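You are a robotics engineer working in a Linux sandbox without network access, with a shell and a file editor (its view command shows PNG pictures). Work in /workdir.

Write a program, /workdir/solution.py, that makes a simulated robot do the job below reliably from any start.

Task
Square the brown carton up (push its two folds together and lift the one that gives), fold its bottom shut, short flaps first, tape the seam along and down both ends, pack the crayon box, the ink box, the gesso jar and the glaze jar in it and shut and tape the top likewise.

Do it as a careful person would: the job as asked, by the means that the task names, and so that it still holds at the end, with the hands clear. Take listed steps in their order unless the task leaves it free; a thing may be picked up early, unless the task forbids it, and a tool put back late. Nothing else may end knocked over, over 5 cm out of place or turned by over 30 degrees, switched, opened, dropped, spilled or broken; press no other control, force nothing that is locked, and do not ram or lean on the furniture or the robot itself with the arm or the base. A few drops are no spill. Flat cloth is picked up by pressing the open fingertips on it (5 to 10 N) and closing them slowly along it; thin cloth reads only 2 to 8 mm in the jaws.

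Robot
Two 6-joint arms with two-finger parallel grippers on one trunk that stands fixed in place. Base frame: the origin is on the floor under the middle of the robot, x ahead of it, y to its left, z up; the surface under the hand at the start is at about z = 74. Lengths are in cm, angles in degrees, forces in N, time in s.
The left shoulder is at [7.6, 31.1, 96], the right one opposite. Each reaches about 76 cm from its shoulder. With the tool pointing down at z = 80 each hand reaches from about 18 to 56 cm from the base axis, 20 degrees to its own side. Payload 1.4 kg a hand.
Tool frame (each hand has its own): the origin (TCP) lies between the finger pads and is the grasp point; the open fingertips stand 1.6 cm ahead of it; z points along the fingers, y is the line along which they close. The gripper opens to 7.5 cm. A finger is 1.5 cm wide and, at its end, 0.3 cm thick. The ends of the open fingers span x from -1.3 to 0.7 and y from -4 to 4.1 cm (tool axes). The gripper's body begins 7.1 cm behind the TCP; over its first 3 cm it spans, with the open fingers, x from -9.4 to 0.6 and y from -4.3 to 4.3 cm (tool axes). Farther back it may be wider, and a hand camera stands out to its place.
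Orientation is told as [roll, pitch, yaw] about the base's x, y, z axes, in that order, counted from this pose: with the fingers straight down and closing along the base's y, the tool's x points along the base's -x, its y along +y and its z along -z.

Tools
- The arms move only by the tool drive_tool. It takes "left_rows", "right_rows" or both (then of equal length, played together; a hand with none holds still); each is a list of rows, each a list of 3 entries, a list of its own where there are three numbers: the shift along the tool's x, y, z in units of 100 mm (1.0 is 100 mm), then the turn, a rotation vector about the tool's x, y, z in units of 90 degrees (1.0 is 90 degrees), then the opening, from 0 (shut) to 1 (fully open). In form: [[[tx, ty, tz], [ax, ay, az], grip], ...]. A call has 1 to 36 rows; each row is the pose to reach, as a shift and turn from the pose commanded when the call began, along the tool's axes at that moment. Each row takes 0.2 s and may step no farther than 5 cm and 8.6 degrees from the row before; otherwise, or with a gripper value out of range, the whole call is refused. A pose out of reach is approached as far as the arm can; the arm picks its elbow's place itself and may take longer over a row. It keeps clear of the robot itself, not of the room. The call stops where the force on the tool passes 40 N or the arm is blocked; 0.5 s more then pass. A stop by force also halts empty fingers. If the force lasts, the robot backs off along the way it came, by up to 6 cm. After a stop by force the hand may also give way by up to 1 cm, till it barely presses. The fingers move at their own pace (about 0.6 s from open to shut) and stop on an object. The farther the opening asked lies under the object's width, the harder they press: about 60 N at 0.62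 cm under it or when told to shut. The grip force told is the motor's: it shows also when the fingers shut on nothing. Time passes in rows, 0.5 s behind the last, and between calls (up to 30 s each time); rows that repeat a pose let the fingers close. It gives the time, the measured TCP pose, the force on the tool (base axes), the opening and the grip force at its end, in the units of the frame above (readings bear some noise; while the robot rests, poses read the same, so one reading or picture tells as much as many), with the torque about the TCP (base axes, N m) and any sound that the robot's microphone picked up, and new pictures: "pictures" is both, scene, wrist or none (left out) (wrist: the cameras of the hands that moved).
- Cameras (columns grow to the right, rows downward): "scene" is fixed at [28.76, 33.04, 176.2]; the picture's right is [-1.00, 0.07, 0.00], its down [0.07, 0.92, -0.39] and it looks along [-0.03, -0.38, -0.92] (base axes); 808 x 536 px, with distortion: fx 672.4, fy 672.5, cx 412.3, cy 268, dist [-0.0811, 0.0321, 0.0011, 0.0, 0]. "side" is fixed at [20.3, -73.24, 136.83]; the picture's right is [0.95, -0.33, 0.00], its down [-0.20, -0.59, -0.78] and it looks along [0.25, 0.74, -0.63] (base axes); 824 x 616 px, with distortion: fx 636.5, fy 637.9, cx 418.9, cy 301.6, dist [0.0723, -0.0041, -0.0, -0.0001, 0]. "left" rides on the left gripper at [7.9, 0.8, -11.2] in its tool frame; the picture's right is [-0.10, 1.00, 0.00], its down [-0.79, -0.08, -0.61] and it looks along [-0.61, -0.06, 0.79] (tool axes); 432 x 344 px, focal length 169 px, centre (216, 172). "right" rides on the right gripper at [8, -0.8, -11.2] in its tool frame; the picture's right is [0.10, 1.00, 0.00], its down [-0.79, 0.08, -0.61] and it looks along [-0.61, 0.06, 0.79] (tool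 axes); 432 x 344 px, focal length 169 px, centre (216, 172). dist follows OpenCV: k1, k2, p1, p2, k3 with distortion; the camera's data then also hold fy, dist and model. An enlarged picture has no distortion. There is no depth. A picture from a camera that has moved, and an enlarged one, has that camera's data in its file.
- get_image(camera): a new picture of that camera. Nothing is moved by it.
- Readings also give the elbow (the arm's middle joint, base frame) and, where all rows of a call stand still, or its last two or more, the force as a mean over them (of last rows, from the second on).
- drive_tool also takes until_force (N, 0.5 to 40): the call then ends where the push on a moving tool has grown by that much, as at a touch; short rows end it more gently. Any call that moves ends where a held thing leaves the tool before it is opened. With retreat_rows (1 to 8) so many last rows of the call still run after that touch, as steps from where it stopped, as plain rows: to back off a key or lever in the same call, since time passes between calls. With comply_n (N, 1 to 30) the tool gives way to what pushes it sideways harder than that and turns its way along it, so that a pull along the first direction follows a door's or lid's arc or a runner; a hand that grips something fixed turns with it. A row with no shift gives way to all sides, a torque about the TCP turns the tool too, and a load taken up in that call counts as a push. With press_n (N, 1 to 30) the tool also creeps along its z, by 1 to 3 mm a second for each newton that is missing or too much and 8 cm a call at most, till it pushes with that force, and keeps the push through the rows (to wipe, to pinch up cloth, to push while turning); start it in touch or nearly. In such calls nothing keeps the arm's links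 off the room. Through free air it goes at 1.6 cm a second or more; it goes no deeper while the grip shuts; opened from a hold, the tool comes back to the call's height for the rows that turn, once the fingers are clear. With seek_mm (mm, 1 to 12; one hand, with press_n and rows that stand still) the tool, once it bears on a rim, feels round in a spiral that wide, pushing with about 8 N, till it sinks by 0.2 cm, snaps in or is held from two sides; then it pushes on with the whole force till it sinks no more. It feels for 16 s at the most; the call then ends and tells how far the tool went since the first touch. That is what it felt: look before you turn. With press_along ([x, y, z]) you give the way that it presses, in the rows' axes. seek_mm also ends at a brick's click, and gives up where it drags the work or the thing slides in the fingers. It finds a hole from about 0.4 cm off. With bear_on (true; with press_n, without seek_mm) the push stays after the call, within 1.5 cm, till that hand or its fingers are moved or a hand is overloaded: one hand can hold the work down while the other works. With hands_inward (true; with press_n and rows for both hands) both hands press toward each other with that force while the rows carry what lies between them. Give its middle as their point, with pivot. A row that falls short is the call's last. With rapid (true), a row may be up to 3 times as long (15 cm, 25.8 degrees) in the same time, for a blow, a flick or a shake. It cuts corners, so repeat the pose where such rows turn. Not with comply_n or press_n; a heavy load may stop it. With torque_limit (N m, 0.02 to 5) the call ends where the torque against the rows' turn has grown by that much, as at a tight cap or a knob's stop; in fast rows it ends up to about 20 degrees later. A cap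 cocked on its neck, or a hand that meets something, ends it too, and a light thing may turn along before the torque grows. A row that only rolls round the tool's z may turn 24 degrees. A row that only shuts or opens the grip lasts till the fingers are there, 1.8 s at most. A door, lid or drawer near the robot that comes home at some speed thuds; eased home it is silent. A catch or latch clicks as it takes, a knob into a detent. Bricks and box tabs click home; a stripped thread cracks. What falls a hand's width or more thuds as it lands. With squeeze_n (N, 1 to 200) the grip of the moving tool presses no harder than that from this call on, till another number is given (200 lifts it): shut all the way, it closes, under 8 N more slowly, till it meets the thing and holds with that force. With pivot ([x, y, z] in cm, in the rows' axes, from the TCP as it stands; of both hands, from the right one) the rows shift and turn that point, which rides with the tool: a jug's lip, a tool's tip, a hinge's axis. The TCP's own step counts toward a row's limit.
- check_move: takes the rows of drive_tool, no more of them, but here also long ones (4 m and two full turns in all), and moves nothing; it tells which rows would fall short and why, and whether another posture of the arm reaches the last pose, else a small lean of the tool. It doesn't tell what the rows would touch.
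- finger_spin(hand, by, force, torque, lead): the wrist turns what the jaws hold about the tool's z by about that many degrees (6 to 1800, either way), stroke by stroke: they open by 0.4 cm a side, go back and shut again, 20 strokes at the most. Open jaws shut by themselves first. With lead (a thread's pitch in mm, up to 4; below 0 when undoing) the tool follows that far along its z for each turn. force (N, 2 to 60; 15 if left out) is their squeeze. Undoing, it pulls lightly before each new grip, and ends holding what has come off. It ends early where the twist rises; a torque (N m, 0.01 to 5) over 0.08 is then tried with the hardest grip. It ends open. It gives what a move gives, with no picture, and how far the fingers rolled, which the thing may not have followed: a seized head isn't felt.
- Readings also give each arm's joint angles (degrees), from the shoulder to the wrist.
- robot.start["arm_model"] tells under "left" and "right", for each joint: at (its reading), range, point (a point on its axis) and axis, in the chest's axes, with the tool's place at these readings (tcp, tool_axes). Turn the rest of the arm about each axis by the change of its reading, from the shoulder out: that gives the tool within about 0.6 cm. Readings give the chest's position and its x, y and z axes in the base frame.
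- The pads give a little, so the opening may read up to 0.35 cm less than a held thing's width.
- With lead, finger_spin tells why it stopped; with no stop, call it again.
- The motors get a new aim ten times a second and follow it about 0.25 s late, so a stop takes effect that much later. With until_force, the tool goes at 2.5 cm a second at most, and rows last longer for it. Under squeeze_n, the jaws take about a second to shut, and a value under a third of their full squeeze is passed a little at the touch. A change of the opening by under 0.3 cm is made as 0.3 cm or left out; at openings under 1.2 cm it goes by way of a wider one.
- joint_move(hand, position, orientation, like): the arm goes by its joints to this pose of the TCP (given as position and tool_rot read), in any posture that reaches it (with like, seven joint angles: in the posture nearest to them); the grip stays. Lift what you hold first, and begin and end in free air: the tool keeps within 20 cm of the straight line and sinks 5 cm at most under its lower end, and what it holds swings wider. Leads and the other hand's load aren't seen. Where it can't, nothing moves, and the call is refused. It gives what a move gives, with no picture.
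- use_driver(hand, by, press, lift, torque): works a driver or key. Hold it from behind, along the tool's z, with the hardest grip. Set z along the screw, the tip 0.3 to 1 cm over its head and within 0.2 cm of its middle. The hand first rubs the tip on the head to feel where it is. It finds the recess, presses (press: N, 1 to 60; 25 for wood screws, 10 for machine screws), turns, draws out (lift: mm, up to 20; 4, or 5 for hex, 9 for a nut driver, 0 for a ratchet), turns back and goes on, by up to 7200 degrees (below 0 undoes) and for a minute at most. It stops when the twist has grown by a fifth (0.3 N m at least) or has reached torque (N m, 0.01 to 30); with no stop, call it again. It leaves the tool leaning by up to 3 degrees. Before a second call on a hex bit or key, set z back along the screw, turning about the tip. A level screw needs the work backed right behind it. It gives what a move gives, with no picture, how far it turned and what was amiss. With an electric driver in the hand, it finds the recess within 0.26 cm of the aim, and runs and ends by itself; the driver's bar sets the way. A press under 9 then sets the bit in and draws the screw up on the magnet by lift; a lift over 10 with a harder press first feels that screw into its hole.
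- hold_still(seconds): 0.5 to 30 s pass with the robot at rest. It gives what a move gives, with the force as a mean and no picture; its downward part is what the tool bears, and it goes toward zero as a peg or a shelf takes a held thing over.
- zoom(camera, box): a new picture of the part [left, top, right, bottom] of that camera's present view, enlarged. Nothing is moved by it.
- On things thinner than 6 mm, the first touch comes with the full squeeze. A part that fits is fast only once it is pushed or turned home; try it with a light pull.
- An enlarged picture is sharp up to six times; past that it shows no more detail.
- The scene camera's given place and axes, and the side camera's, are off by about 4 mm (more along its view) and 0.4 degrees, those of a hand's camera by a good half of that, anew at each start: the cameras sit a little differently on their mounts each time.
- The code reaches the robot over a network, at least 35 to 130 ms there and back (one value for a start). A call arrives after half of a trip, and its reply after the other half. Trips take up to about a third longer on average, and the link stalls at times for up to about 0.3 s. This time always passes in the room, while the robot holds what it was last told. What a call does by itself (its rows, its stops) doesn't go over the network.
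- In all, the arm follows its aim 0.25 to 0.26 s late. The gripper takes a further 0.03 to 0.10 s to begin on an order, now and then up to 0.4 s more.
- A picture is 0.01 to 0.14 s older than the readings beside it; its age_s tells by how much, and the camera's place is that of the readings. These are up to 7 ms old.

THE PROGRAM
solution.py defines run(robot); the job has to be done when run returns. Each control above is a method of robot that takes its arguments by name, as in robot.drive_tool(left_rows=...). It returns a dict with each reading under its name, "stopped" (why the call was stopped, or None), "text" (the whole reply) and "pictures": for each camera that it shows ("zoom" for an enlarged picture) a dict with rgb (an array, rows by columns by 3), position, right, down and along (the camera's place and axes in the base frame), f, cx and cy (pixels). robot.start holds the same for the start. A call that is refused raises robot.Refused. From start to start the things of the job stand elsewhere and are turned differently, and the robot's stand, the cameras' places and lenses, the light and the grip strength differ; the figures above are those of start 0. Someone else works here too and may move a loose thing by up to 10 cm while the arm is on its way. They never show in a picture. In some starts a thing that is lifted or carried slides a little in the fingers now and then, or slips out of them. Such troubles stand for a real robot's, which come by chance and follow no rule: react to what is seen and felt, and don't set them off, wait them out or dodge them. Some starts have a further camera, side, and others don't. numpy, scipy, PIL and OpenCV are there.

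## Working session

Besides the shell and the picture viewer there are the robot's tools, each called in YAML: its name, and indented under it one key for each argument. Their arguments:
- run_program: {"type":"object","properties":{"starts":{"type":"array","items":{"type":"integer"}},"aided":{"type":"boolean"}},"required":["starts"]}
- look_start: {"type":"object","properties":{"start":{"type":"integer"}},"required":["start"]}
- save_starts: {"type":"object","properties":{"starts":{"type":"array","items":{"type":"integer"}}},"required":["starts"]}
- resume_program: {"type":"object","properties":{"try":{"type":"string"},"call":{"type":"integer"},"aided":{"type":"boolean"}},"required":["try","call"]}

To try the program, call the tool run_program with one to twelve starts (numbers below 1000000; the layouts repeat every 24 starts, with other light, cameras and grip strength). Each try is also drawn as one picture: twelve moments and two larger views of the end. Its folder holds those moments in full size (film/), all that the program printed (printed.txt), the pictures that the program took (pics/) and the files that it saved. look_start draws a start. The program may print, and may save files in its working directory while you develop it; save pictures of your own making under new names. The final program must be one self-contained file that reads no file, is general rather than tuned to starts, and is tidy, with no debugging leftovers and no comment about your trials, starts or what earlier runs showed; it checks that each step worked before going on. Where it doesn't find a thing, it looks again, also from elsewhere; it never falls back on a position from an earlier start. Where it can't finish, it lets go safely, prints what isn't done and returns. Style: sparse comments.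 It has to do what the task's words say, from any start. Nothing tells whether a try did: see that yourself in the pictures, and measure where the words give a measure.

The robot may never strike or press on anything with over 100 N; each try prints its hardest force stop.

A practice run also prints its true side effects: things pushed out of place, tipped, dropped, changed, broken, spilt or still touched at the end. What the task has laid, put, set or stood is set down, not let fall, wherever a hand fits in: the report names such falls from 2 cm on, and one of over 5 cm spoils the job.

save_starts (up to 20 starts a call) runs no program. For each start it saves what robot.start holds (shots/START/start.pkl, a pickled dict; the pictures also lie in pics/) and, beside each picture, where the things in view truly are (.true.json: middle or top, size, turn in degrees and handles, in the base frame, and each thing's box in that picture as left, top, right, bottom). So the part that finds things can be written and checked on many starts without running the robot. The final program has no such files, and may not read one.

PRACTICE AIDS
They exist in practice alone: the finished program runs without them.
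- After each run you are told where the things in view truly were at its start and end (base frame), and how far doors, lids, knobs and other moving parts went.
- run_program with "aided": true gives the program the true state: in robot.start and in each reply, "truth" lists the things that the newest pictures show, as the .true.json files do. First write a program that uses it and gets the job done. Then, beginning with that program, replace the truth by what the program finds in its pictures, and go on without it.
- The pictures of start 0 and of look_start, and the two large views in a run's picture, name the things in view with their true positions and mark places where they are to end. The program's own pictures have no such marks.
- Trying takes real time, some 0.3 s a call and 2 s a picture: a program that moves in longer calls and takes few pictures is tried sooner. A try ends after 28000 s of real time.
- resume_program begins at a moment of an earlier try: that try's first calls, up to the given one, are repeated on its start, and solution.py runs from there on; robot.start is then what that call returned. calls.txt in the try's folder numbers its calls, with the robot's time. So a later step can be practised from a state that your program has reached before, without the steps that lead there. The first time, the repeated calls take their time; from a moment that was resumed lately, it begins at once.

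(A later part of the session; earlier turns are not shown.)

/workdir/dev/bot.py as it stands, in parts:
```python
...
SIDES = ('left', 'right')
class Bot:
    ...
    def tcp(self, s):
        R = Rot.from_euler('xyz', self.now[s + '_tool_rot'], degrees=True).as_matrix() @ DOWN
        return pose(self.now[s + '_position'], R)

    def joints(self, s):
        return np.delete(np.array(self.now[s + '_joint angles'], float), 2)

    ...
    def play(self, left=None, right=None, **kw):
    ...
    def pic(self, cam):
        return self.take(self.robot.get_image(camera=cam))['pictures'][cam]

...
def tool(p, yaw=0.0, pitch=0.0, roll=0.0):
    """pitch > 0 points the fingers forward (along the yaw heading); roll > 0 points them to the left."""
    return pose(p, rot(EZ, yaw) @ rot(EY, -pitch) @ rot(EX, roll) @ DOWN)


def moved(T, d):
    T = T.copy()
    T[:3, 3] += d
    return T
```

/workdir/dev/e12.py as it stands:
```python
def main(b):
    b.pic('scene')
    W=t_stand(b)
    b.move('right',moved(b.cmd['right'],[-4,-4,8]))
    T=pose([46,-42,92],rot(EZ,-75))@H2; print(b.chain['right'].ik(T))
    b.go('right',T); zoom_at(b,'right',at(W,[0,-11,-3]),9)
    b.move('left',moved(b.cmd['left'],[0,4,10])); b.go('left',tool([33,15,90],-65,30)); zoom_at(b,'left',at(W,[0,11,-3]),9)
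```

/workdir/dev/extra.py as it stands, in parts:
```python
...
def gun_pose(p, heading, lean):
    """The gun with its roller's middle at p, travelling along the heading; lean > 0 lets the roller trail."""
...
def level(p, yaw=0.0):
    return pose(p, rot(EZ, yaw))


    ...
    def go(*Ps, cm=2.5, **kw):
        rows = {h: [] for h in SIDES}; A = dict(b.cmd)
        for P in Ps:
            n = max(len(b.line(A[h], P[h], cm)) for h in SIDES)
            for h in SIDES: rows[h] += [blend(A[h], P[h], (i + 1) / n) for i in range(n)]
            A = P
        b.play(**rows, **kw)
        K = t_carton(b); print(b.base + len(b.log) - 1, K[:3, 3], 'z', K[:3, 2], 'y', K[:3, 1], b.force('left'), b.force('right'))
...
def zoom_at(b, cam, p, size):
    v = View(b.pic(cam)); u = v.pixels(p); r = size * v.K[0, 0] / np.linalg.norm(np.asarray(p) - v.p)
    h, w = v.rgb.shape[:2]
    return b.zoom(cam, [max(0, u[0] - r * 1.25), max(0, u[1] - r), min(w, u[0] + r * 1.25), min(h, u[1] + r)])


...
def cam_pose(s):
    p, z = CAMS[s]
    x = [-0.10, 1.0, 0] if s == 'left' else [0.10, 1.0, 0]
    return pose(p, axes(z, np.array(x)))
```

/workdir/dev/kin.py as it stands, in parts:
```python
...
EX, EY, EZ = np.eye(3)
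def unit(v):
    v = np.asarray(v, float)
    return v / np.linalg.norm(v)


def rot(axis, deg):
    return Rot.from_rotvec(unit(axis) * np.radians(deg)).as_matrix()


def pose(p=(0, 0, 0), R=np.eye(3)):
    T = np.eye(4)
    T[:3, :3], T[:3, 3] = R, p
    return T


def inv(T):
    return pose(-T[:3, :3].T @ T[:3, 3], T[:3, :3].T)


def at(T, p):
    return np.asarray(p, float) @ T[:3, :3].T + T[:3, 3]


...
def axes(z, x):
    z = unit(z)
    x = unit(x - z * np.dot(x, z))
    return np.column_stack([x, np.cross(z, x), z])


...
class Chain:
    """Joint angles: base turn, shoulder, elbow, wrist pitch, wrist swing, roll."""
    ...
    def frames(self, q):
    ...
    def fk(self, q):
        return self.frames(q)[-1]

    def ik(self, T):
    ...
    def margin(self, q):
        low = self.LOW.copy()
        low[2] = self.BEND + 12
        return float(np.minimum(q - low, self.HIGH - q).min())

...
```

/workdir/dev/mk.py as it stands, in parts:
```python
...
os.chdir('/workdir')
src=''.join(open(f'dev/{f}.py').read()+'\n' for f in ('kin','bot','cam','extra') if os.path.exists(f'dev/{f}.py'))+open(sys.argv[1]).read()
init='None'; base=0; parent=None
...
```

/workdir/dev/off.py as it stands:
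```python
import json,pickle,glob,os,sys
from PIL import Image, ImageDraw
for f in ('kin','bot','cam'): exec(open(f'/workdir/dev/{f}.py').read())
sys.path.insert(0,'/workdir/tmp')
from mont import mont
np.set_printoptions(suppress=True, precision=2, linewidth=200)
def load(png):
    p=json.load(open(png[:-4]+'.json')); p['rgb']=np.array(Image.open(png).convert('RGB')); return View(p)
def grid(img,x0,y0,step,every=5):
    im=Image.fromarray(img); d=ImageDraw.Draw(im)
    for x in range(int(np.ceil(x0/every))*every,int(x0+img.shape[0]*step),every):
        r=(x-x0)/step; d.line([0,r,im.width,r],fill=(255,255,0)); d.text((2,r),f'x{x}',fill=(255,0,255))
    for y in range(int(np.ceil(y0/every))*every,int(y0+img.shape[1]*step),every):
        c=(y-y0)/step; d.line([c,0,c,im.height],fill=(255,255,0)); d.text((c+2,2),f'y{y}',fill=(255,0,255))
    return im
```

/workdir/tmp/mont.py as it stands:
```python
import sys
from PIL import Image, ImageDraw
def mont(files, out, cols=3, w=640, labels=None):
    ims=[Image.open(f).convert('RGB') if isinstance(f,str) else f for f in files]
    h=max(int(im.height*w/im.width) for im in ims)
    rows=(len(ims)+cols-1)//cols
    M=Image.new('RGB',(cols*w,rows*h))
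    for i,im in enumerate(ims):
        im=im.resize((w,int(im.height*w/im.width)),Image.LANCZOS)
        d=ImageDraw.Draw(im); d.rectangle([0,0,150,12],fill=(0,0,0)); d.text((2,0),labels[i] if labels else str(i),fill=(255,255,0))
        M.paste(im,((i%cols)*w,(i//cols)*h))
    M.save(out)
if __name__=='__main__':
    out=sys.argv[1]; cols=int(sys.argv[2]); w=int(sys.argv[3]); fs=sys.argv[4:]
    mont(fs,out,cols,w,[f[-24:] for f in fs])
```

resume_program:
  try: "040_start15"
  call: 154
  aided: true

```text
start 15: the program ran to its end; ended at 345 s after 9 calls; force stops 0; side effects: none; picture: runs/041_start15/film.png
truly, at the start (base frame, cm): brown carton middle [44.0, -3.5, 74.2], turned -90.0 degrees; crayon box middle [43.5, 17.5, 75.2], turned -87.0 degrees; brown carton inside top [39.5, -3.5, 82.3], turned -90.0 degrees; ink box middle [55.8, 24.6, 75.8], turned -10.0 degrees; gesso jar middle [31.4, 11.0, 76.0], turned -83.0 degrees; glaze jar middle [34.5, 22.0, 76.0], turned -90.0 degrees; brown carton left bottom flap middle [35.3, -0.5, 74.8], turned to 0.0 degrees (shut 90.0, open 0.0); brown carton front bottom flap middle [34.9, -3.5, 74.2], turned to 0.0 degrees (shut 90.0, open 0.0); brown carton back bottom flap middle [34.9, -19.5, 75.1], turned to 0.0 degrees (shut 90.0, open 0.0); brown carton left wall middle [44.0, -0.5, 74.8], turned to 2.0 degrees (shut 90.0, open 0.0); brown carton back wall middle [44.0, -19.5, 75.1], turned to 178.0 degrees (shut 90.0, open 0.0); brown carton left top flap middle [52.7, -0.5, 74.8], turned to 0.0 degrees (shut 90.0, open 0.0); brown carton front top flap middle [53.1, -3.5, 74.2], turned to 0.0 degrees (shut 90.0, open 0.0); brown carton back top flap middle [53.1, -19.5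, 75.1], turned to 0.0 degrees (shut 90.0, open 0.0); leaflet middle [69.1, -11.5, 87.3], turned -90.0 degrees
truly, at the end (base frame, cm): brown carton middle [36.4, -16.7, 87.1], turned -65.0 degrees; crayon box middle [43.5, 17.5, 75.2], turned -87.0 degrees; brown carton inside top [43.8, -13.3, 91.6], turned -65.0 degrees; ink box middle [55.8, 24.6, 75.8], turned -10.0 degrees; gesso jar middle [31.4, 11.0, 76.0], turned -83.0 degrees; glaze jar middle [34.5, 22.0, 76.0], turned -90.0 degrees; red tape gun middle [50.9, -51.8, 79.0], turned 84.0 degrees; easel top rail middle [45.0, -54.5, 74.7], turned 0.0 degrees; brown carton left wall middle [39.2, -3.1, 87.1], turned to 89.9 degrees (shut 90.0, open 0.0); easel mast middle [45.4, -60.0, 74.6], turned -90.0 degrees; brown carton right wall middle [48.5, -23.4, 87.1], turned to 89.9 degrees (shut 90.0, open 0.0); brown carton left top flap middle [39.2, -3.1, 78.4], turned to -0.0 degrees (shut 90.0, open 0.0); brown carton left bottom flap middle [40.9, -6.8, 91.8], turned to 89.9 degrees (shut 90.0, open 0.0); brown carton right top flap middle [48.5, -23.4, 78.4], turned to 0.0 degrees (shut 90.0, open 0.0); brown carton right bottom flap middle [46.8, -19.7, 91.8], turned to 89.9 degrees (shut 90.0, open 0.0); easel upright middle [45.3, -67.0, 74.7], turned -103.0 degrees
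truly, parts that move: brown carton left bottom flap turns from 90 (shut) to 0 (open) degrees: 0 at the start, 0 to 89.9 on the way, 89.9 at the end; brown carton front bottom flap turns from 90 (shut) to 0 (open) degrees: 0 at the start, 0 to 90.2 on the way, 90.2 at the end; brown carton back bottom flap turns from 90 (shut) to 0 (open) degrees: 0 at the start, 0 to 90.1 on the way, 90.1 at the end; brown carton left wall turns from 90 (shut) to 0 (open) degrees: 2 at the start, 2 to 89.9 on the way, 89.9 at the end; brown carton back wall turns from 90 (shut) to 0 (open) degrees: 178 at the start, 90.1 to 178 on the way, 90.1 at the end; brown carton left top flap turns from 90 (shut) to 0 (open) degrees: 0 at the start, 0 to 0 on the way, -0 at the end; brown carton front top flap turns from 90 (shut) to 0 (open) degrees: 0 at the start, -0.2 to 0 on the way, -0.2 at the end; brown carton back top flap turns from 90 (shut) to 0 (open) degrees: 0 at the start, 0 to 4.1 on the way, 4.1 at the end
STOPPED 156 stopped in row 4 (right hand): the held thing left the tool; the commanded  []
[  -7.11   25.08   97.41   47.55  113.03 -114.14]
```

```bash
cd /workdir; python3 tmp/mont.py tmp/m.png 2 520 runs/041_start15/pics/*zoom.png
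```

```text
(no output)
```

View /workdir/tmp/m.png

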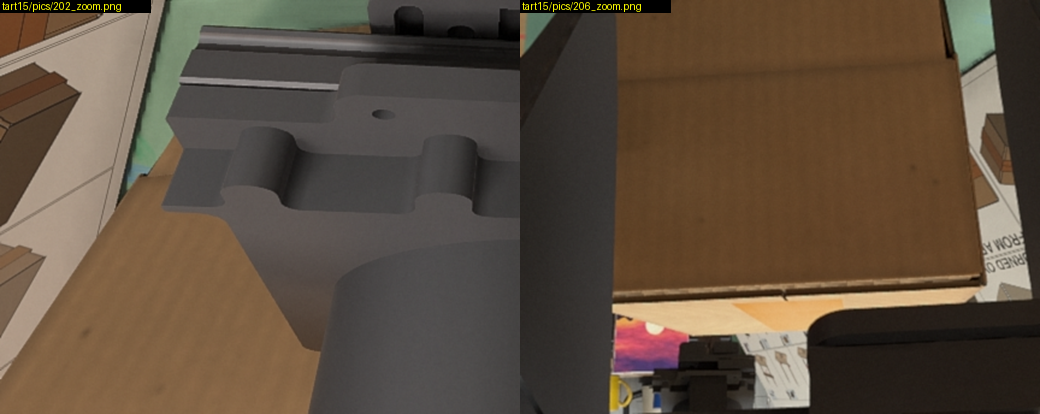

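```bash
cd /workdir; python3 - <<'E'
import pickle,glob
for r in ('028','029','030','031','032','033','034','035','038','040','041'):
    L=pickle.load(open(glob.glob(f'runs/{r}*/log.pkl')[0],'rb'))
    print(r,[(i+L[0]['base'],e.get('heard')) for i,e in enumerate(L) if e.get('heard')])
print(L[2]['text'][:900]); print([t for t in L[4].get('truth',[]) if 'gun' in t['name']])
E
```

```text
028 [(111, 'rip'), (113, 'rip')]
029 [(113, 'rip'), (117, 'rip'), (120, 'rip'), (121, 'rip'), (122, 'rip'), (123, 'rip')]
030 [(123, 'rip'), (127, 'rip, rip, rip'), (128, 'rip'), (129, 'rip, snap'), (143, 'rip'), (145, 'rip'), (146, 'rip, snap')]
031 [(123, 'rip'), (134, 'snap, rip, rip'), (144, 'rip'), (145, 'rip')]
032 [(123, 'rip'), (128, 'rip, rip, rip, rip'), (141, 'snap')]
033 []
034 []
035 [(117, 'rip'), (122, 'rip')]
038 [(117, 'rip'), (118, 'rip'), (122, 'rip, rip, rip, rip, rip, rip')]
040 [(146, 'snap')]
041 [(156, 'thud')]
time: 336.3
left_position: [52.05, 22.0, 84.02]
left_tool_rot: [-0.1, -70.0, -70.0]
left_contact_force: [-0.2, 0.1, -0.4]
left_torque: [0.01, 0.0, -0.02]
left_grip_width: 7.44
left_grasp_force: 0.1
left_joint angles: [-7.3, 38.9, 0.0, 105.4, 4.7, 23.5, -56.7]
left_elbow: [24.41, 32.41, 116.59]
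right_position: [53.39, -42.65, 113.39]
right_tool_rot: [-7.3, -67.8, 32.3]
right_contact_force: [-0.9, 1.1, -1.1]
right_torque: [-0.02, -0.02, 0.0]
right_grip_width: 0.0
right_grasp_force: 45.2
right_joint angles: [-27.6, 14.5, 0.0, 75.0, 33.9, 43.0, -28.7]
right_elbow: [13.59, -33.98, 121.6]
right joints allow a turn about the tool's z of: [150.0, -90.0]
chest position: [-0.01, 0.01, 96.0]
chest axes: [[1.0, 0.0, 0.0], [0.0, 1.0, 0.0], [0.0, 0.0, 1.0]]
heard: thud
stopped in row 4 (right hand): the held thing left the tool; the commanded pose is now the measured one
[{'name': 'red tape gun', 'centre': [50.9, -51.8, 79.0], 'size': [30.7, 12.5, 5.8], 'yaw': 84.0, 'tilt': 90, 'foot_top_z': [67.7, 90.2], 'handles': [[50.0, -61.1, 77.3]]}]
```

View /workdir/runs/041_start15/film.png

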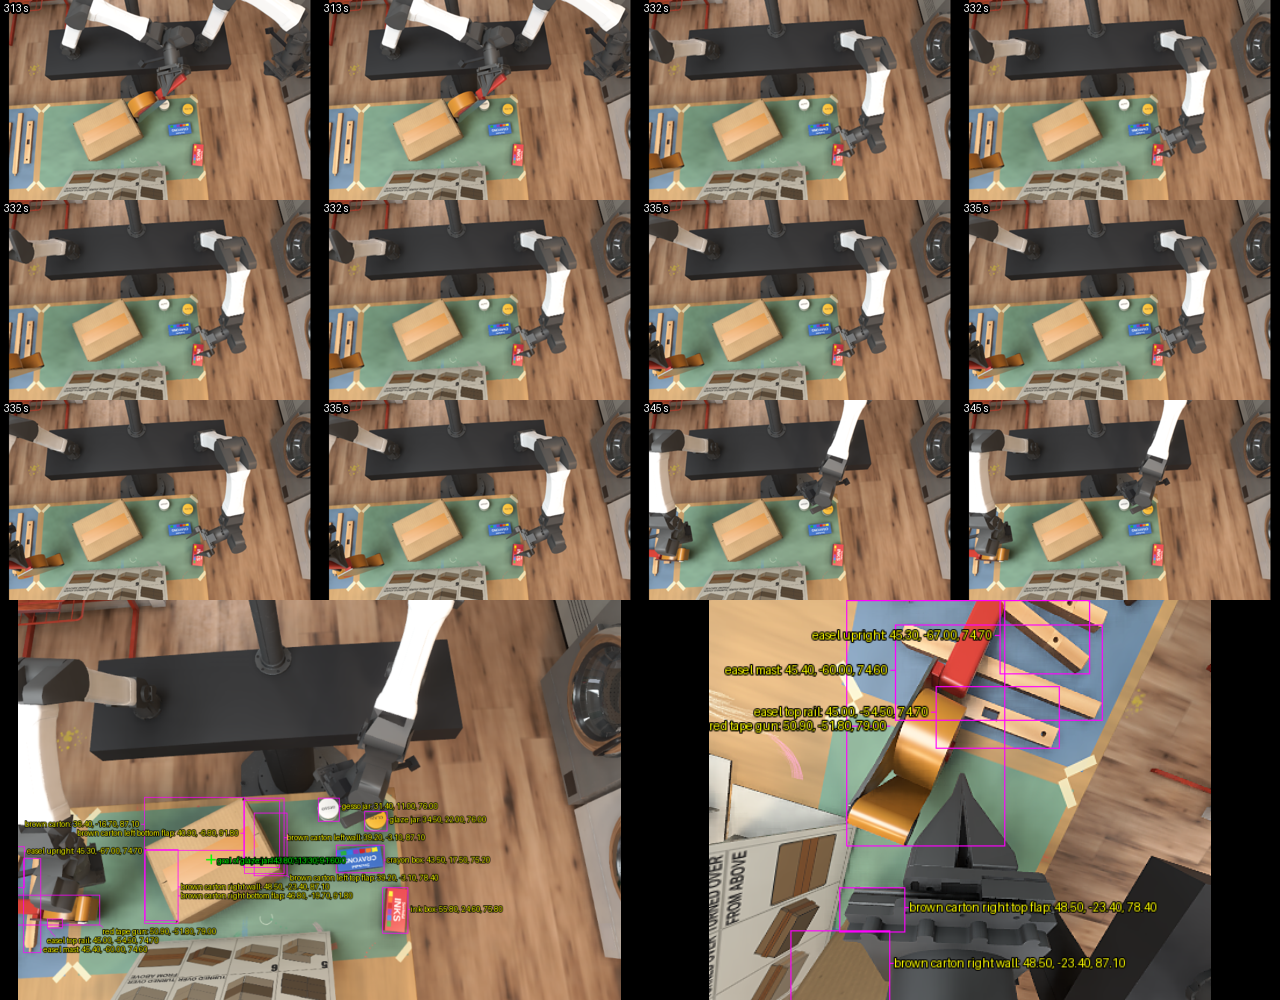

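```bash
cd /workdir; cat > dev/body.py <<'E'
def balls(T, B):
    return np.column_stack([at(T, B[:, :3]), B[:, 3]])


def string(a, b, r, n):
    return np.column_stack([np.linspace(a, b, n), np.full(n, r)])


def hand_balls(opening):
    w = opening * 3.75
    finger = [(0, 0.15, 1.1, 0.55), (-0.6, 0.4, -0.6, 1.0), (-0.8, 0.7, -2.6, 1.3), (-3.0, 0.7, -2.8, 1.2), (-1.0, 1.2, -5.2, 1.6),
              (-5.0, 1.0, -4.8, 1.5), (-8.2, 1.2, -6.2, 1.7)]
    B = [(x, s * (w + y), z, r) for x, y, z, r in finger for s in (-1, 1)]
    B += [(x, y, -8.2, 2.0) for x in (-7.6, -4.4, -1.2) for y in (-2.6, 2.6)]
    return np.array(B + [(-4.4, 0, -12, 3.2), (-4.4, 0, -16.6, 3.8), (8.5, 0, -12, 2.4), (5, 0, -13.2, 1.2), (1.5, 0, -14, 1.2)])


def arm_balls(chain, q, opening=0.0):
    shoulder, elbow, wrist, swing, T = chain.frames(q)
    return np.vstack([balls(T, hand_balls(opening)), string(swing, wrist, 4.2, 3), string(wrist, elbow, 4.2, 6)[1:], string(elbow, shoulder, 4.8, 6)])


GUN_BALLS = np.array([(x, 0, 0, 2.0) for x in (-4.8, -2, 1, 4, 7)] + [(12.6 + 3 * np.cos(a), 2.6 + 3 * np.sin(a), 0, 2.9) for a in np.arange(7) * 0.9]
                     + [(19, y, z, 1.6) for y in (-1.5, 1) for z in (-1.6, 1.3)] + [(23, -2.9, z, 1.5) for z in (-1.6, 1.3)] + [(22, -0.8, -1.8, 1.1)])


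def gap(A, B):
    return float((np.linalg.norm(A[:, None, :3] - B[None, :, :3], axis=2) - A[:, None, 3] - B[None, :, 3]).min())


def box_gap(A, T, low, high):
    P = at(inv(T), A[:, :3])
    d = np.maximum(np.asarray(low) - P, P - np.asarray(high))
    return float((np.linalg.norm(np.maximum(d, 0), axis=1) + np.minimum(d.max(1), 0) - A[:, 3]).min())
E
cat > tmp/g1.py <<'E'
exec(open('/workdir/dev/off.py').read()); exec(open('/workdir/dev/extra.py').read()); exec(open('/workdir/dev/body.py').read())
from scipy.optimize import minimize
R,L=Chain('right'),Chain('left')
def HH(p,gx=3.5): return pose([gx,0,-0.7], axes([np.sin(np.radians(p)),0,-np.cos(np.radians(p))],EX))
PATH=((-14,-6,0),(-12.5,2.5,0),(-4,1.5,5),(5,1.5,35),(12.5,1.5,57),(12.5,-6,57),(16,-7,28))
def right(W,h,p):
    out=[]
    for s,z,l in PATH:
        G=gun_pose(at(W,[0,s,z]),h,l); q=R.ik(G@HH(p)); out.append((R.margin(q),np.vstack([arm_balls(R,q,0.3),balls(G,GUN_BALLS)]),q))
    return out
def hold(W,pt,yaw,pitch,roll):
    T=W@tool([0,0,0],yaw,pitch)@pose(R=rot(EZ,roll)); return moved(T,at(W,pt)-at(T,[0,0,1.6]))
def score(W,T,op,others,nx):
    q=L.ik(T); B=arm_balls(L,q,op)
    lf=((nx+15.5-B[:,0])*0.81+(B[:,2]-74)*0.585-B[:,3]).min()
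    return min(L.margin(q)/3,gap(B,others),lf,box_gap(B[4:],W,[-8.4,-11.4,-20],[8.4,11.4,0.4])+1.5,(B[:,2]-B[:,3]).min()-79)
def best2(W,P,nx):
    O=np.vstack([p[1] for p in P[2:]]); bb=(-99,)
    for y in (0,4,8):
        for yaw in range(-180,-59,15):
            for pitch in (15,30,45,60):
                for roll in (-90,-45,0,45,90):
                    T=hold(W,[6.5,y,0.4],yaw,pitch,roll)
                    if L.margin(L.ik(T))/3<=bb[0]: continue
                    s=score(W,T,0,O,nx)
                    if s>bb[0]: bb=(s,y,yaw,pitch,roll)
    return bb
if __name__=='__main__':
  for p in (25,):
    for top in (92.2,84.5):
        print('p',p,'top',top)
        for h in (105,120,135,150,165,180):
            print(' h',h,' '.join('|'+' '.join('%3.0f'%max(-9,min(m[0] for m in right(level([x,y,top],h-90),h,p))) for y in (-2,-8,-14,-20,-26)) for x in (38,42,46,50)))
E
python3 tmp/g1.py
```

```text
p 25 top 92.2
 h 105 | -9  -9  13  13  15 | -9  -9  15  16  18 | -9  -9  18  20  23 | -9  -9  15  23  27
 h 120 | -9  16  16  17  18 | -1  20  20  22  24 |  1  23  25  27  30 | -9  27  29  31  19
 h 135 | 22  22  21  20  19 | 26  27  27  28  19 | 30  31  28  17  -9 |  4   7  -3  -9  -9
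 h 150 | 30  28  26  15  -9 | 19  19  11  -9  -9 | -9  -9  -9  -9  -9 | -9  -9  -9  -9  -9
 h 165 | -9  -9  -9  -9  -9 | -9  -9  -9  -9  -9 | -9  -9  -9  -9  -9 | -9  -9  -9  -9  -9
 h 180 | -9  -9  -9  -9  -9 | -9  -9  -9  -9  -9 | -9  -9  -9  -9  -9 | -9  -9  -9  -9  -9
p 25 top 84.5
 h 105 | -9  -9  13  13  15 | -9  -9  15  16  18 | -9  -9  18  20  23 | -9  -9  21  23  27
 h 120 | 16  16  16  17  18 | 19  20  20  22  24 | 22  23  25  27  30 | 24  27  29  32  36
 h 135 | 22  22  21  20  16 | 26  27  27  25  12 | 31  32  33  26  12 | 36  37  38  27  14
 h 150 | 30  28  19   9   3 | 36  30  17   4  -5 | 30  30  16   3  -9 | -8  -3  -9  -9  -9
 h 165 | 22  10  -0  -1  -9 | 15   7  -4  -9  -9 | -9  -9  -9  -9  -9 | -9  -9  -9  -9  -9
 h 180 | -9  -9  -9  -9  -9 | -9  -9  -9  -9  -9 | -9  -9  -9  -9  -9 | -9  -9  -9  -9  -9
```

```bash
cd /workdir; cat > tmp/g2.py <<'E'
exec(open('/workdir/tmp/g1.py').read().split("if __name__")[0])
def best1(W,P,nx):
    O=np.vstack([p[1] for p in P[:3]]); bb=(-99,)
    for yaw in (-120,-105,-90,-75,-60):
        for pitch in (25,35,45,55,65):
            T=hold(W,[0,6,0.4],yaw,pitch,0); s=min(L.margin(L.ik(T))/3,score(W,T,1,O,nx)+1)
            if s>bb[0]: bb=(s,yaw,pitch)
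    return bb
for top in (92.2,84.5):
  for x,nx in ((39,39),(44,46),(48,54)):
    for h in (120,135,145):
        for y in (-8,-14,-20):
            W=level([x,y,top],h-90); P=right(W,h,25); m=min(p[0] for p in P)
            if m<8: continue
            print(top,x,y,h,'m %.0f'%m,np.round(best2(W,P,nx),1),np.round(best1(W,P,nx),1),flush=True)
E
time python3 tmp/g2.py
```

```text
92.2 39 -8 120 m 17 [  -1.    8. -120.   45.    0.] [  5.3 -90.   25. ]
92.2 39 -14 120 m 17 [   0.9    8.  -120.    60.   -45. ] [  5.3 -90.   25. ]
92.2 39 -20 120 m 18 [   2.4    8.  -135.    60.     0. ] [  5.3 -90.   25. ]
92.2 39 -8 135 m 23 [   3.    8. -150.   60.    0.] [  5.3 -90.   25. ]
92.2 39 -14 135 m 23 [   3.4    8.  -150.    45.   -45. ] [  5.3 -90.   25. ]
92.2 39 -20 135 m 22 [   3.4    8.  -150.    45.   -45. ] [   5.1 -105.    35. ]
92.2 39 -8 145 m 28 [   3.6    8.  -165.    30.   -90. ] [  5.3 -90.   25. ]
92.2 39 -14 145 m 26 [   3.6    8.  -165.    30.   -90. ] [  5.3 -90.   25. ]
92.2 39 -20 145 m 23 [   3.6    8.  -165.    30.   -90. ] [  5.1 -90.   35. ]
92.2 44 -8 120 m 21 [  -2.5    8.  -105.    45.     0. ] [  5.3 -90.   25. ]
92.2 44 -14 120 m 23 [  -0.5    8.  -120.    60.   -90. ] [  5.3 -90.   25. ]
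92.2 44 -20 120 m 24 [   0.9    8.  -135.    60.   -45. ] [   5.1 -105.    35. ]
92.2 44 -8 135 m 29 [   3.    8. -135.   60.    0.] [  5.3 -90.   25. ]
92.2 44 -14 135 m 30 [   3.4    8.  -150.    45.   -45. ] [  5.3 -90.   25. ]
92.2 44 -20 135 m 27 [   3.4    8.  -135.    45.   -45. ] [   5.1 -105.    35. ]
92.2 44 -8 145 m 20 [   3.4    8.  -165.    45.   -45. ] [  5.3 -90.   25. ]
92.2 44 -14 145 m 14 [   3.4    8.  -165.    45.   -45. ] [  5.3 -90.   25. ]
92.2 48 -8 120 m 25 [ -3.   8. -60.  30. -45.] [  5.3 -90.   25. ]
92.2 48 -14 120 m 27 [  -1.6    8.  -120.    60.   -90. ] [   5.1 -105.    35. ]
92.2 48 -20 120 m 29 [   0.    8. -120.   60.  -90.] [  4.7 -60.   45. ]
92.2 48 -8 135 m 22 [   2.7    8.  -135.    60.     0. ] [  5.3 -90.   25. ]
92.2 48 -14 135 m 17 [   3.1    8.  -135.    45.   -45. ] [  5.1 -75.   35. ]
84.5 39 -8 120 m 17 [   0.6    8.  -120.    60.     0. ] [  5.3 -90.   25. ]
84.5 39 -14 120 m 17 [   2.5    8.  -120.    60.   -45. ] [  5.3 -90.   25. ]
84.5 39 -20 120 m 18 [   2.9    8.  -135.    60.     0. ] [  5.3 -90.   25. ]
84.5 39 -8 135 m 23 [   3.4    8.  -135.    45.   -45. ] [  5.3 -90.   25. ]
84.5 39 -14 135 m 23 [   3.6    8.  -165.    30.   -90. ] [  5.3 -90.   25. ]
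84.5 39 -20 135 m 22 [   3.4    8.  -165.    45.   -45. ] [  5.3 -90.   25. ]
84.5 39 -8 145 m 28 [   3.6    8.  -165.    30.   -90. ] [  5.3 -90.   25. ]
84.5 39 -14 145 m 25 [   3.6    8.  -165.    30.   -90. ] [  5.3 -90.   25. ]
84.5 39 -20 145 m 13 [   3.6    8.  -165.    30.   -90. ] [  5.3 -90.   25. ]
84.5 44 -8 120 m 21 [   0.5    8.  -120.    60.     0. ] [  5.3 -90.   25. ]
84.5 44 -14 120 m 23 [   1.6    8.  -120.    60.   -45. ] [  5.3 -90.   25. ]
84.5 44 -20 120 m 24 [   2.3    8.  -120.    60.   -45. ] [  5.3 -90.   25. ]
84.5 44 -8 135 m 29 [   3.4    8.  -135.    45.   -45. ] [  5.3 -90.   25. ]
84.5 44 -14 135 m 30 [   3.4    8.  -150.    45.   -45. ] [  5.3 -90.   25. ]
84.5 44 -20 135 m 25 [   3.4    8.  -150.    45.   -45. ] [  5.3 -90.   25. ]
84.5 44 -8 145 m 35 [   3.6    8.  -165.    30.   -90. ] [  5.3 -90.   25. ]
84.5 44 -14 145 m 24 [   3.6    8.  -165.    30.   -90. ] [  5.3 -90.   25. ]
84.5 44 -20 145 m 10 [   3.4    8.  -165.    45.   -45. ] [  5.1 -90.   35. ]
84.5 48 -8 120 m 25 [  -0.4    8.  -120.    60.     0. ] [  5.3 -90.   25. ]
84.5 48 -14 120 m 27 [  -0.1    8.  -120.    60.   -90. ] [  5.3 -90.   25. ]
84.5 48 -20 120 m 29 [   0.6    8.  -120.    60.   -45. ] [   5.1 -105.    35. ]
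84.5 48 -8 135 m 35 [   2.9    8.  -135.    60.     0. ] [  5.3 -90.   25. ]
84.5 48 -14 135 m 36 [   3.4    8.  -135.    45.   -45. ] [  5.3 -90.   25. ]
84.5 48 -20 135 m 26 [   3.4    8.  -135.    45.   -45. ] [   5.1 -105.    35. ]
84.5 48 -8 145 m 31 [   3.6    8.  -165.    30.   -90. ] [  5.3 -90.   25. ]
84.5 48 -14 145 m 24 [   3.4    8.  -165.    45.   -45. ] [  5.3 -90.   25. ]
84.5 48 -20 145 m 11 [   3.4    8.  -150.    45.   -45. ] [  5.1 -75.   35. ]
real	0m15.799s
user	0m13.906s
sys	0m2.004s
```

```bash
cd /workdir; sed -i "s/for f in ('kin','bot','cam','extra')/for f in ('kin','bot','cam','extra','body')/" dev/mk.py
cat > tmp/p1.py <<'E'
exec(open('/workdir/dev/off.py').read()); exec(open('/workdir/dev/extra.py').read()); exec(open('/workdir/dev/body.py').read())
rng=np.random.default_rng(2); out={}
def safe(B):
    return min((B[:,2]-B[:,3]).min()-83,((54.5-B[:,0])*0.81+(B[:,2]-74)*0.585-B[:,3]).min()-3,box_gap(B[:-6],np.eye(4),[-15,-40,0],[14,40,93])-3)
for s in SIDES:
    c=Chain(s); Q=[]
    while len(Q)<30:
        T=tool([rng.uniform(25,55),rng.uniform(-18,25) if s=='left' else rng.uniform(-45,5),rng.uniform(85,112)],rng.uniform(-180,180),rng.uniform(-20,80),rng.uniform(-50,50))
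        q=c.ik(T)
        if c.margin(q)<12 or safe(arm_balls(c,q))<0: continue
        C=T@cam_pose(s); d=C[:3,:3]@unit([0,-0.4,1])
        if d[2]>-0.3: continue
        h=C[:3,3]+d*(74-C[2,3])/d[2]
        if not(30<h[0]<85 and -55<h[1]<20): continue
        Q.append(q)
    q=np.array([0,0,90,80,90,0.]); O=[]
    while Q:
        ok=[i for i,a in enumerate(Q) if min(safe(arm_balls(c,q+(a-q)*t)) for t in np.linspace(0,1,8))>-2]
        if not ok: break
        i=min(ok,key=lambda i:abs(Q[i]-q).max()); q=Q.pop(i); O.append(np.round(q).tolist())
    out[s]=O; print(s,len(O)); print(np.array(O).min(0),np.array(O).max(0))
open('dev/e13.py','w').write('Q='+repr(out)+'''
def main(b):
    data=[]; b.grip=dict(left=0,right=0)
    park=dict(left=tool([22,58,100],40,20),right=tool([22,-55,100],-40,20))
    b.play(**{s:b.swing(s,park[s]) for s in SIDES}); data.append(dict(s='scene',pic=b.pic('scene'),truth=b.truth))
    data.append(dict(s='scene',pic=zoom_at(b,'scene',[52,-12,76],36)['pictures']['zoom'] if 0 else zoom_at(b,'scene',[52,-12,76],36)))
    for s in SIDES:
        c=b.chain[s]; b.go(s,c.fk(np.array([0,0,90,80,90,0.])))
        for q in Q[s]:
            T=c.fk(np.array(q)); r=b.play(**{s:b.swing(s,T)+[T]},pictures='wrist')
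            data.append(dict(s=s,q=b.joints(s),T=b.tcp(s),cmd=T,pic=r['pictures'][s]))
        b.go(s,c.fk(np.array([0,0,90,80,90,0.]))); b.go(s,park[s])
    pickle.dump(data,open('cal.pkl','wb'))
''')
E
python3 tmp/p1.py; python3 dev/mk.py dev/e13.py
```

```text
left 30
[  -7.  -33.   59.  -10.   37. -106.] [ 73.  50. 153.  68. 136. 102.]
right 30
[-47. -38.  49.  -6.  44. -88.] [ 46.  51. 137.  74. 129. 106.]
```

run_program:
  starts: [4,8,16]
  aided: true

```text
start 4: the program ran to its end; ended at 163 s after 70 calls; force stops 0; side effects: none; picture: runs/042_start4/film.png
truly, at the start (base frame, cm): brown carton middle [51.3, -4.3, 74.2], turned -87.0 degrees; crayon box middle [54.2, 19.1, 75.2], turned -78.0 degrees; brown carton inside top [46.9, -4.6, 82.3], turned -87.0 degrees; ink box middle [70.0, 18.2, 75.8], turned -54.0 degrees; gesso jar middle [43.4, 14.7, 76.0], turned 145.0 degrees; glaze jar middle [42.1, 23.8, 76.0], turned -56.0 degrees; brown carton left bottom flap middle [42.4, -1.8, 74.8], turned to 0.0 degrees (shut 90.0, open 0.0); brown carton front bottom flap middle [42.2, -4.8, 74.2], turned to 0.0 degrees (shut 90.0, open 0.0); brown carton back bottom flap middle [43.1, -20.8, 75.1], turned to 0.0 degrees (shut 90.0, open 0.0); brown carton left wall middle [51.2, -1.3, 74.8], turned to 2.0 degrees (shut 90.0, open 0.0); brown carton back wall middle [52.2, -20.3, 75.1], turned to 178.0 degrees (shut 90.0, open 0.0); brown carton left top flap middle [59.9, -0.8, 74.8], turned to 0.0 degrees (shut 90.0, open 0.0); brown carton front top flap middle [60.5, -3.8, 74.2], turned to 0.0 degrees (shut 90.0, open 0.0); brown carton back top flap middle [61.3, -19.8, 75.1], turned to 0.0 degrees (shut 90.0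, open 0.0)
truly, at the end (base frame, cm): brown carton middle [51.3, -4.3, 74.2], turned -87.0 degrees; crayon box middle [54.2, 19.1, 75.2], turned -78.0 degrees; brown carton inside top [46.9, -4.6, 82.3], turned -87.0 degrees; ink box middle [70.0, 18.2, 75.8], turned -54.0 degrees; gesso jar middle [43.4, 14.7, 76.0], turned 145.0 degrees; glaze jar middle [42.1, 23.8, 76.0], turned -56.0 degrees; ledge peg middle [42.5, -74.0, 75.8], turned -90.0 degrees; ledge peg middle [42.5, -78.5, 75.8], turned -90.0 degrees; easel top rail middle [55.0, -54.5, 74.7], turned 0.0 degrees; easel mast middle [55.4, -60.0, 74.6], turned -90.0 degrees; easel upright middle [55.5, -65.0, 74.7], turned -90.0 degrees; easel upright middle [55.5, -70.0, 74.7], turned -90.0 degrees; brass rail nut middle [42.5, -84.0, 74.7], turned 180.0 degrees; brown carton right bottom flap middle [43.7, -23.8, 74.5], turned to -0.0 degrees (shut 90.0, open 0.0)
truly, parts that move: brown carton left bottom flap turns from 90 (shut) to 0 (open) degrees: 0 at the start, 0 to 0 on the way, 0 at the end; brown carton front bottom flap turns from 90 (shut) to 0 (open) degrees: 0 at the start, 0 to 0 on the way, 0 at the end; brown carton back bottom flap turns from 90 (shut) to 0 (open) degrees: 0 at the start, 0 to 0 on the way, 0 at the end; brown carton left wall turns from 90 (shut) to 0 (open) degrees: 2 at the start, 2 to 2 on the way, 2 at the end; brown carton back wall turns from 90 (shut) to 0 (open) degrees: 178 at the start, 178 to 178 on the way, 178 at the end; brown carton left top flap turns from 90 (shut) to 0 (open) degrees: 0 at the start, 0 to 0 on the way, 0 at the end; brown carton front top flap turns from 90 (shut) to 0 (open) degrees: 0 at the start, 0 to 0 on the way, 0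 at the end; brown carton back top flap turns from 90 (shut) to 0 (open) degrees: 0 at the start, 0 to 0 on the way, 0 at the end

start 8: the program ran to its end; ended at 155 s after 70 calls; force stops 0; side effects: none; picture: runs/042_start8/film.png
truly, at the start (base frame, cm): brown carton middle [54.0, -18.5, 74.2], turned -90.0 degrees; crayon box middle [53.5, 2.5, 75.2], turned -87.0 degrees; brown carton inside top [49.5, -18.5, 82.3], turned -90.0 degrees; ink box middle [65.6, 0.9, 75.8], turned -54.0 degrees; gesso jar middle [45.6, -1.1, 76.0], turned -52.0 degrees; glaze jar middle [45.2, 9.5, 76.0], turned -74.0 degrees; brown carton front bottom flap middle [44.9, -18.5, 74.2], turned to 0.0 degrees (shut 90.0, open 0.0); brown carton left bottom flap middle [45.3, -15.5, 74.8], turned to 0.0 degrees (shut 90.0, open 0.0); brown carton back bottom flap middle [44.9, -34.5, 75.1], turned to 0.0 degrees (shut 90.0, open 0.0); brown carton right bottom flap middle [45.2, -37.5, 74.5], turned to -0.0 degrees (shut 90.0, open 0.0); brown carton left wall middle [54.0, -15.5, 74.8], turned to 2.0 degrees (shut 90.0, open 0.0); brown carton back wall middle [54.0, -34.5, 75.1], turned to 178.0 degrees (shut 90.0, open 0.0); brown carton right wall middle [54.0, -37.5, 74.5], turned to 2.0 degrees (shut 90.0, open 0.0); brown carton left top flap middle [62.7, -15.5, 74.8], turned to 0.0 degrees (shut 90.0, open 0.0); brown carton front top flap middle [63.1, -18.5, 74.2], turned to 0.0 degrees (shut 90.0, open 0.0); brown carton back top flap middle [63.1, -34.5, 75.1], turned to 0.0 degrees (shut 90.0, open 0.0)
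truly, at the end (base frame, cm): brown carton middle [54.0, -18.5, 74.2], turned -90.0 degrees; crayon box middle [53.5, 2.5, 75.2], turned -87.0 degrees; brown carton inside top [49.5, -18.5, 82.3], turned -90.0 degrees; ink box middle [65.6, 0.9, 75.8], turned -54.0 degrees; gesso jar middle [45.6, -1.1, 76.0], turned -52.0 degrees; glaze jar middle [45.2, 9.5, 76.0], turned -74.0 degrees; brown carton right bottom flap middle [45.2, -37.5, 74.5], turned to -0.0 degrees (shut 90.0, open 0.0); brown carton back bottom flap middle [44.9, -34.5, 75.1], turned to 0.0 degrees (shut 90.0, open 0.0); red tape gun middle [56.3, -56.0, 76.9], turned 0.0 degrees; easel top rail middle [55.0, -69.5, 74.7], turned 0.0 degrees; brown carton right wall middle [54.0, -37.5, 74.5], turned to 2.0 degrees (shut 90.0, open 0.0)
truly, parts that move: brown carton front bottom flap turns from 90 (shut) to 0 (open) degrees: 0 at the start, 0 to 0 on the way, 0 at the end; brown carton left bottom flap turns from 90 (shut) to 0 (open) degrees: 0 at the start, 0 to 0 on the way, 0 at the end; brown carton back bottom flap turns from 90 (shut) to 0 (open) degrees: 0 at the start, 0 to 0 on the way, 0 at the end; brown carton right bottom flap turns from 90 (shut) to 0 (open) degrees: -0 at the start, -0 to -0 on the way, -0 at the end; brown carton left wall turns from 90 (shut) to 0 (open) degrees: 2 at the start, 2 to 2 on the way, 2 at the end; brown carton back wall turns from 90 (shut) to 0 (open) degrees: 178 at the start, 178 to 178 on the way, 178 at the end; brown carton right wall turns from 90 (shut) to 0 (open) degrees: 2 at the start, 2 to 2 on the way, 2 at the end; brown carton left top flap turns from 90 (shut) to 0 (open) degrees: 0 at the start, 0 to 0 on the way, 0 at the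 end

start 16: the program ran to its end; ended at 161 s after 70 calls; force stops 0; side effects: none; picture: runs/042_start16/film.png
truly, at the start (base frame, cm): brown carton middle [47.9, -2.8, 74.2], turned -106.0 degrees; crayon box middle [56.0, 18.1, 75.2], turned -96.0 degrees; brown carton inside top [43.6, -1.5, 82.3], turned -106.0 degrees; ink box middle [64.8, 20.7, 75.8], turned -77.0 degrees; gesso jar middle [46.6, 19.8, 76.0], turned -73.0 degrees; glaze jar middle [37.3, 21.4, 76.0], turned -5.0 degrees; brown carton back bottom flap middle [34.6, -15.6, 75.1], turned to 0.0 degrees (shut 90.0, open 0.0); brown carton right bottom flap middle [34.1, -18.6, 74.5], turned to -0.0 degrees (shut 90.0, open 0.0); brown carton front bottom flap middle [39.1, -0.2, 74.2], turned to 0.0 degrees (shut 90.0, open 0.0); brown carton left bottom flap middle [40.4, 2.6, 74.8], turned to 0.0 degrees (shut 90.0, open 0.0); brown carton back wall middle [43.4, -18.1, 75.1], turned to 178.0 degrees (shut 90.0, open 0.0); brown carton right wall middle [42.5, -21.1, 74.5], turned to 2.0 degrees (shut 90.0, open 0.0); brown carton left wall middle [48.7, 0.1, 74.8], turned to 2.0 degrees (shut 90.0, open 0.0); brown carton back top flap middle [52.1, -20.7, 75.1], turned to 0.0 degrees (shut 90.0, open 0.0); brown carton right top flap middle [50.9, -23.5, 74.5], turned to -0.0 degrees (shut 90.0, open 0.0); brown carton front top flap middle [56.6, -5.4, 74.2], turned to 0.0 degrees (shut 90.0, open 0.0)
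truly, at the end (base frame, cm): brown carton middle [47.9, -2.8, 74.2], turned -106.0 degrees; crayon box middle [56.0, 18.1, 75.2], turned -96.0 degrees; brown carton inside top [43.6, -1.5, 82.3], turned -106.0 degrees; ink box middle [64.8, 20.7, 75.8], turned -77.0 degrees; gesso jar middle [46.6, 19.8, 76.0], turned -73.0 degrees; glaze jar middle [37.3, 21.4, 76.0], turned -5.0 degrees; ledge peg middle [37.5, -74.0, 75.8], turned -90.0 degrees; easel top rail middle [50.0, -54.5, 74.7], turned 0.0 degrees; ledge peg middle [37.5, -78.5, 75.8], turned -90.0 degrees; easel mast middle [50.4, -60.0, 74.6], turned -90.0 degrees; easel upright middle [50.5, -65.0, 74.7], turned -90.0 degrees; easel upright middle [50.5, -70.0, 74.7], turned -90.0 degrees; brass rail nut middle [37.5, -84.0, 74.7], turned 180.0 degrees; red tape gun middle [55.3, -44.0, 76.9], turned 1.0 degrees
truly, parts that move: brown carton back bottom flap turns from 90 (shut) to 0 (open) degrees: 0 at the start, 0 to 0 on the way, 0 at the end; brown carton right bottom flap turns from 90 (shut) to 0 (open) degrees: -0 at the start, -0 to -0 on the way, -0 at the end; brown carton front bottom flap turns from 90 (shut) to 0 (open) degrees: 0 at the start, 0 to 0 on the way, 0 at the end; brown carton left bottom flap turns from 90 (shut) to 0 (open) degrees: 0 at the start, 0 to 0 on the way, 0 at the end; brown carton back wall turns from 90 (shut) to 0 (open) degrees: 178 at the start, 178 to 178 on the way, 178 at the end; brown carton right wall turns from 90 (shut) to 0 (open) degrees: 2 at the start, 2 to 2 on the way, 2 at the end; brown carton left wall turns from 90 (shut) to 0 (open) degrees: 2 at the start, 2 to 2 on the way, 2 at the end; brown carton back top flap turns from 90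 (shut) to 0 (open) degrees: 0 at the start, 0 to 0 on the way, 0 at the end
```

```bash
cd /workdir; ls runs | tail -3; python3 tmp/mont.py tmp/m.png 6 280 $(ls runs/042_start8/pics/*_{left,right}.png | sed -n '2~3p' | head -18)
```

```text
042_start16
042_start4
042_start8
```

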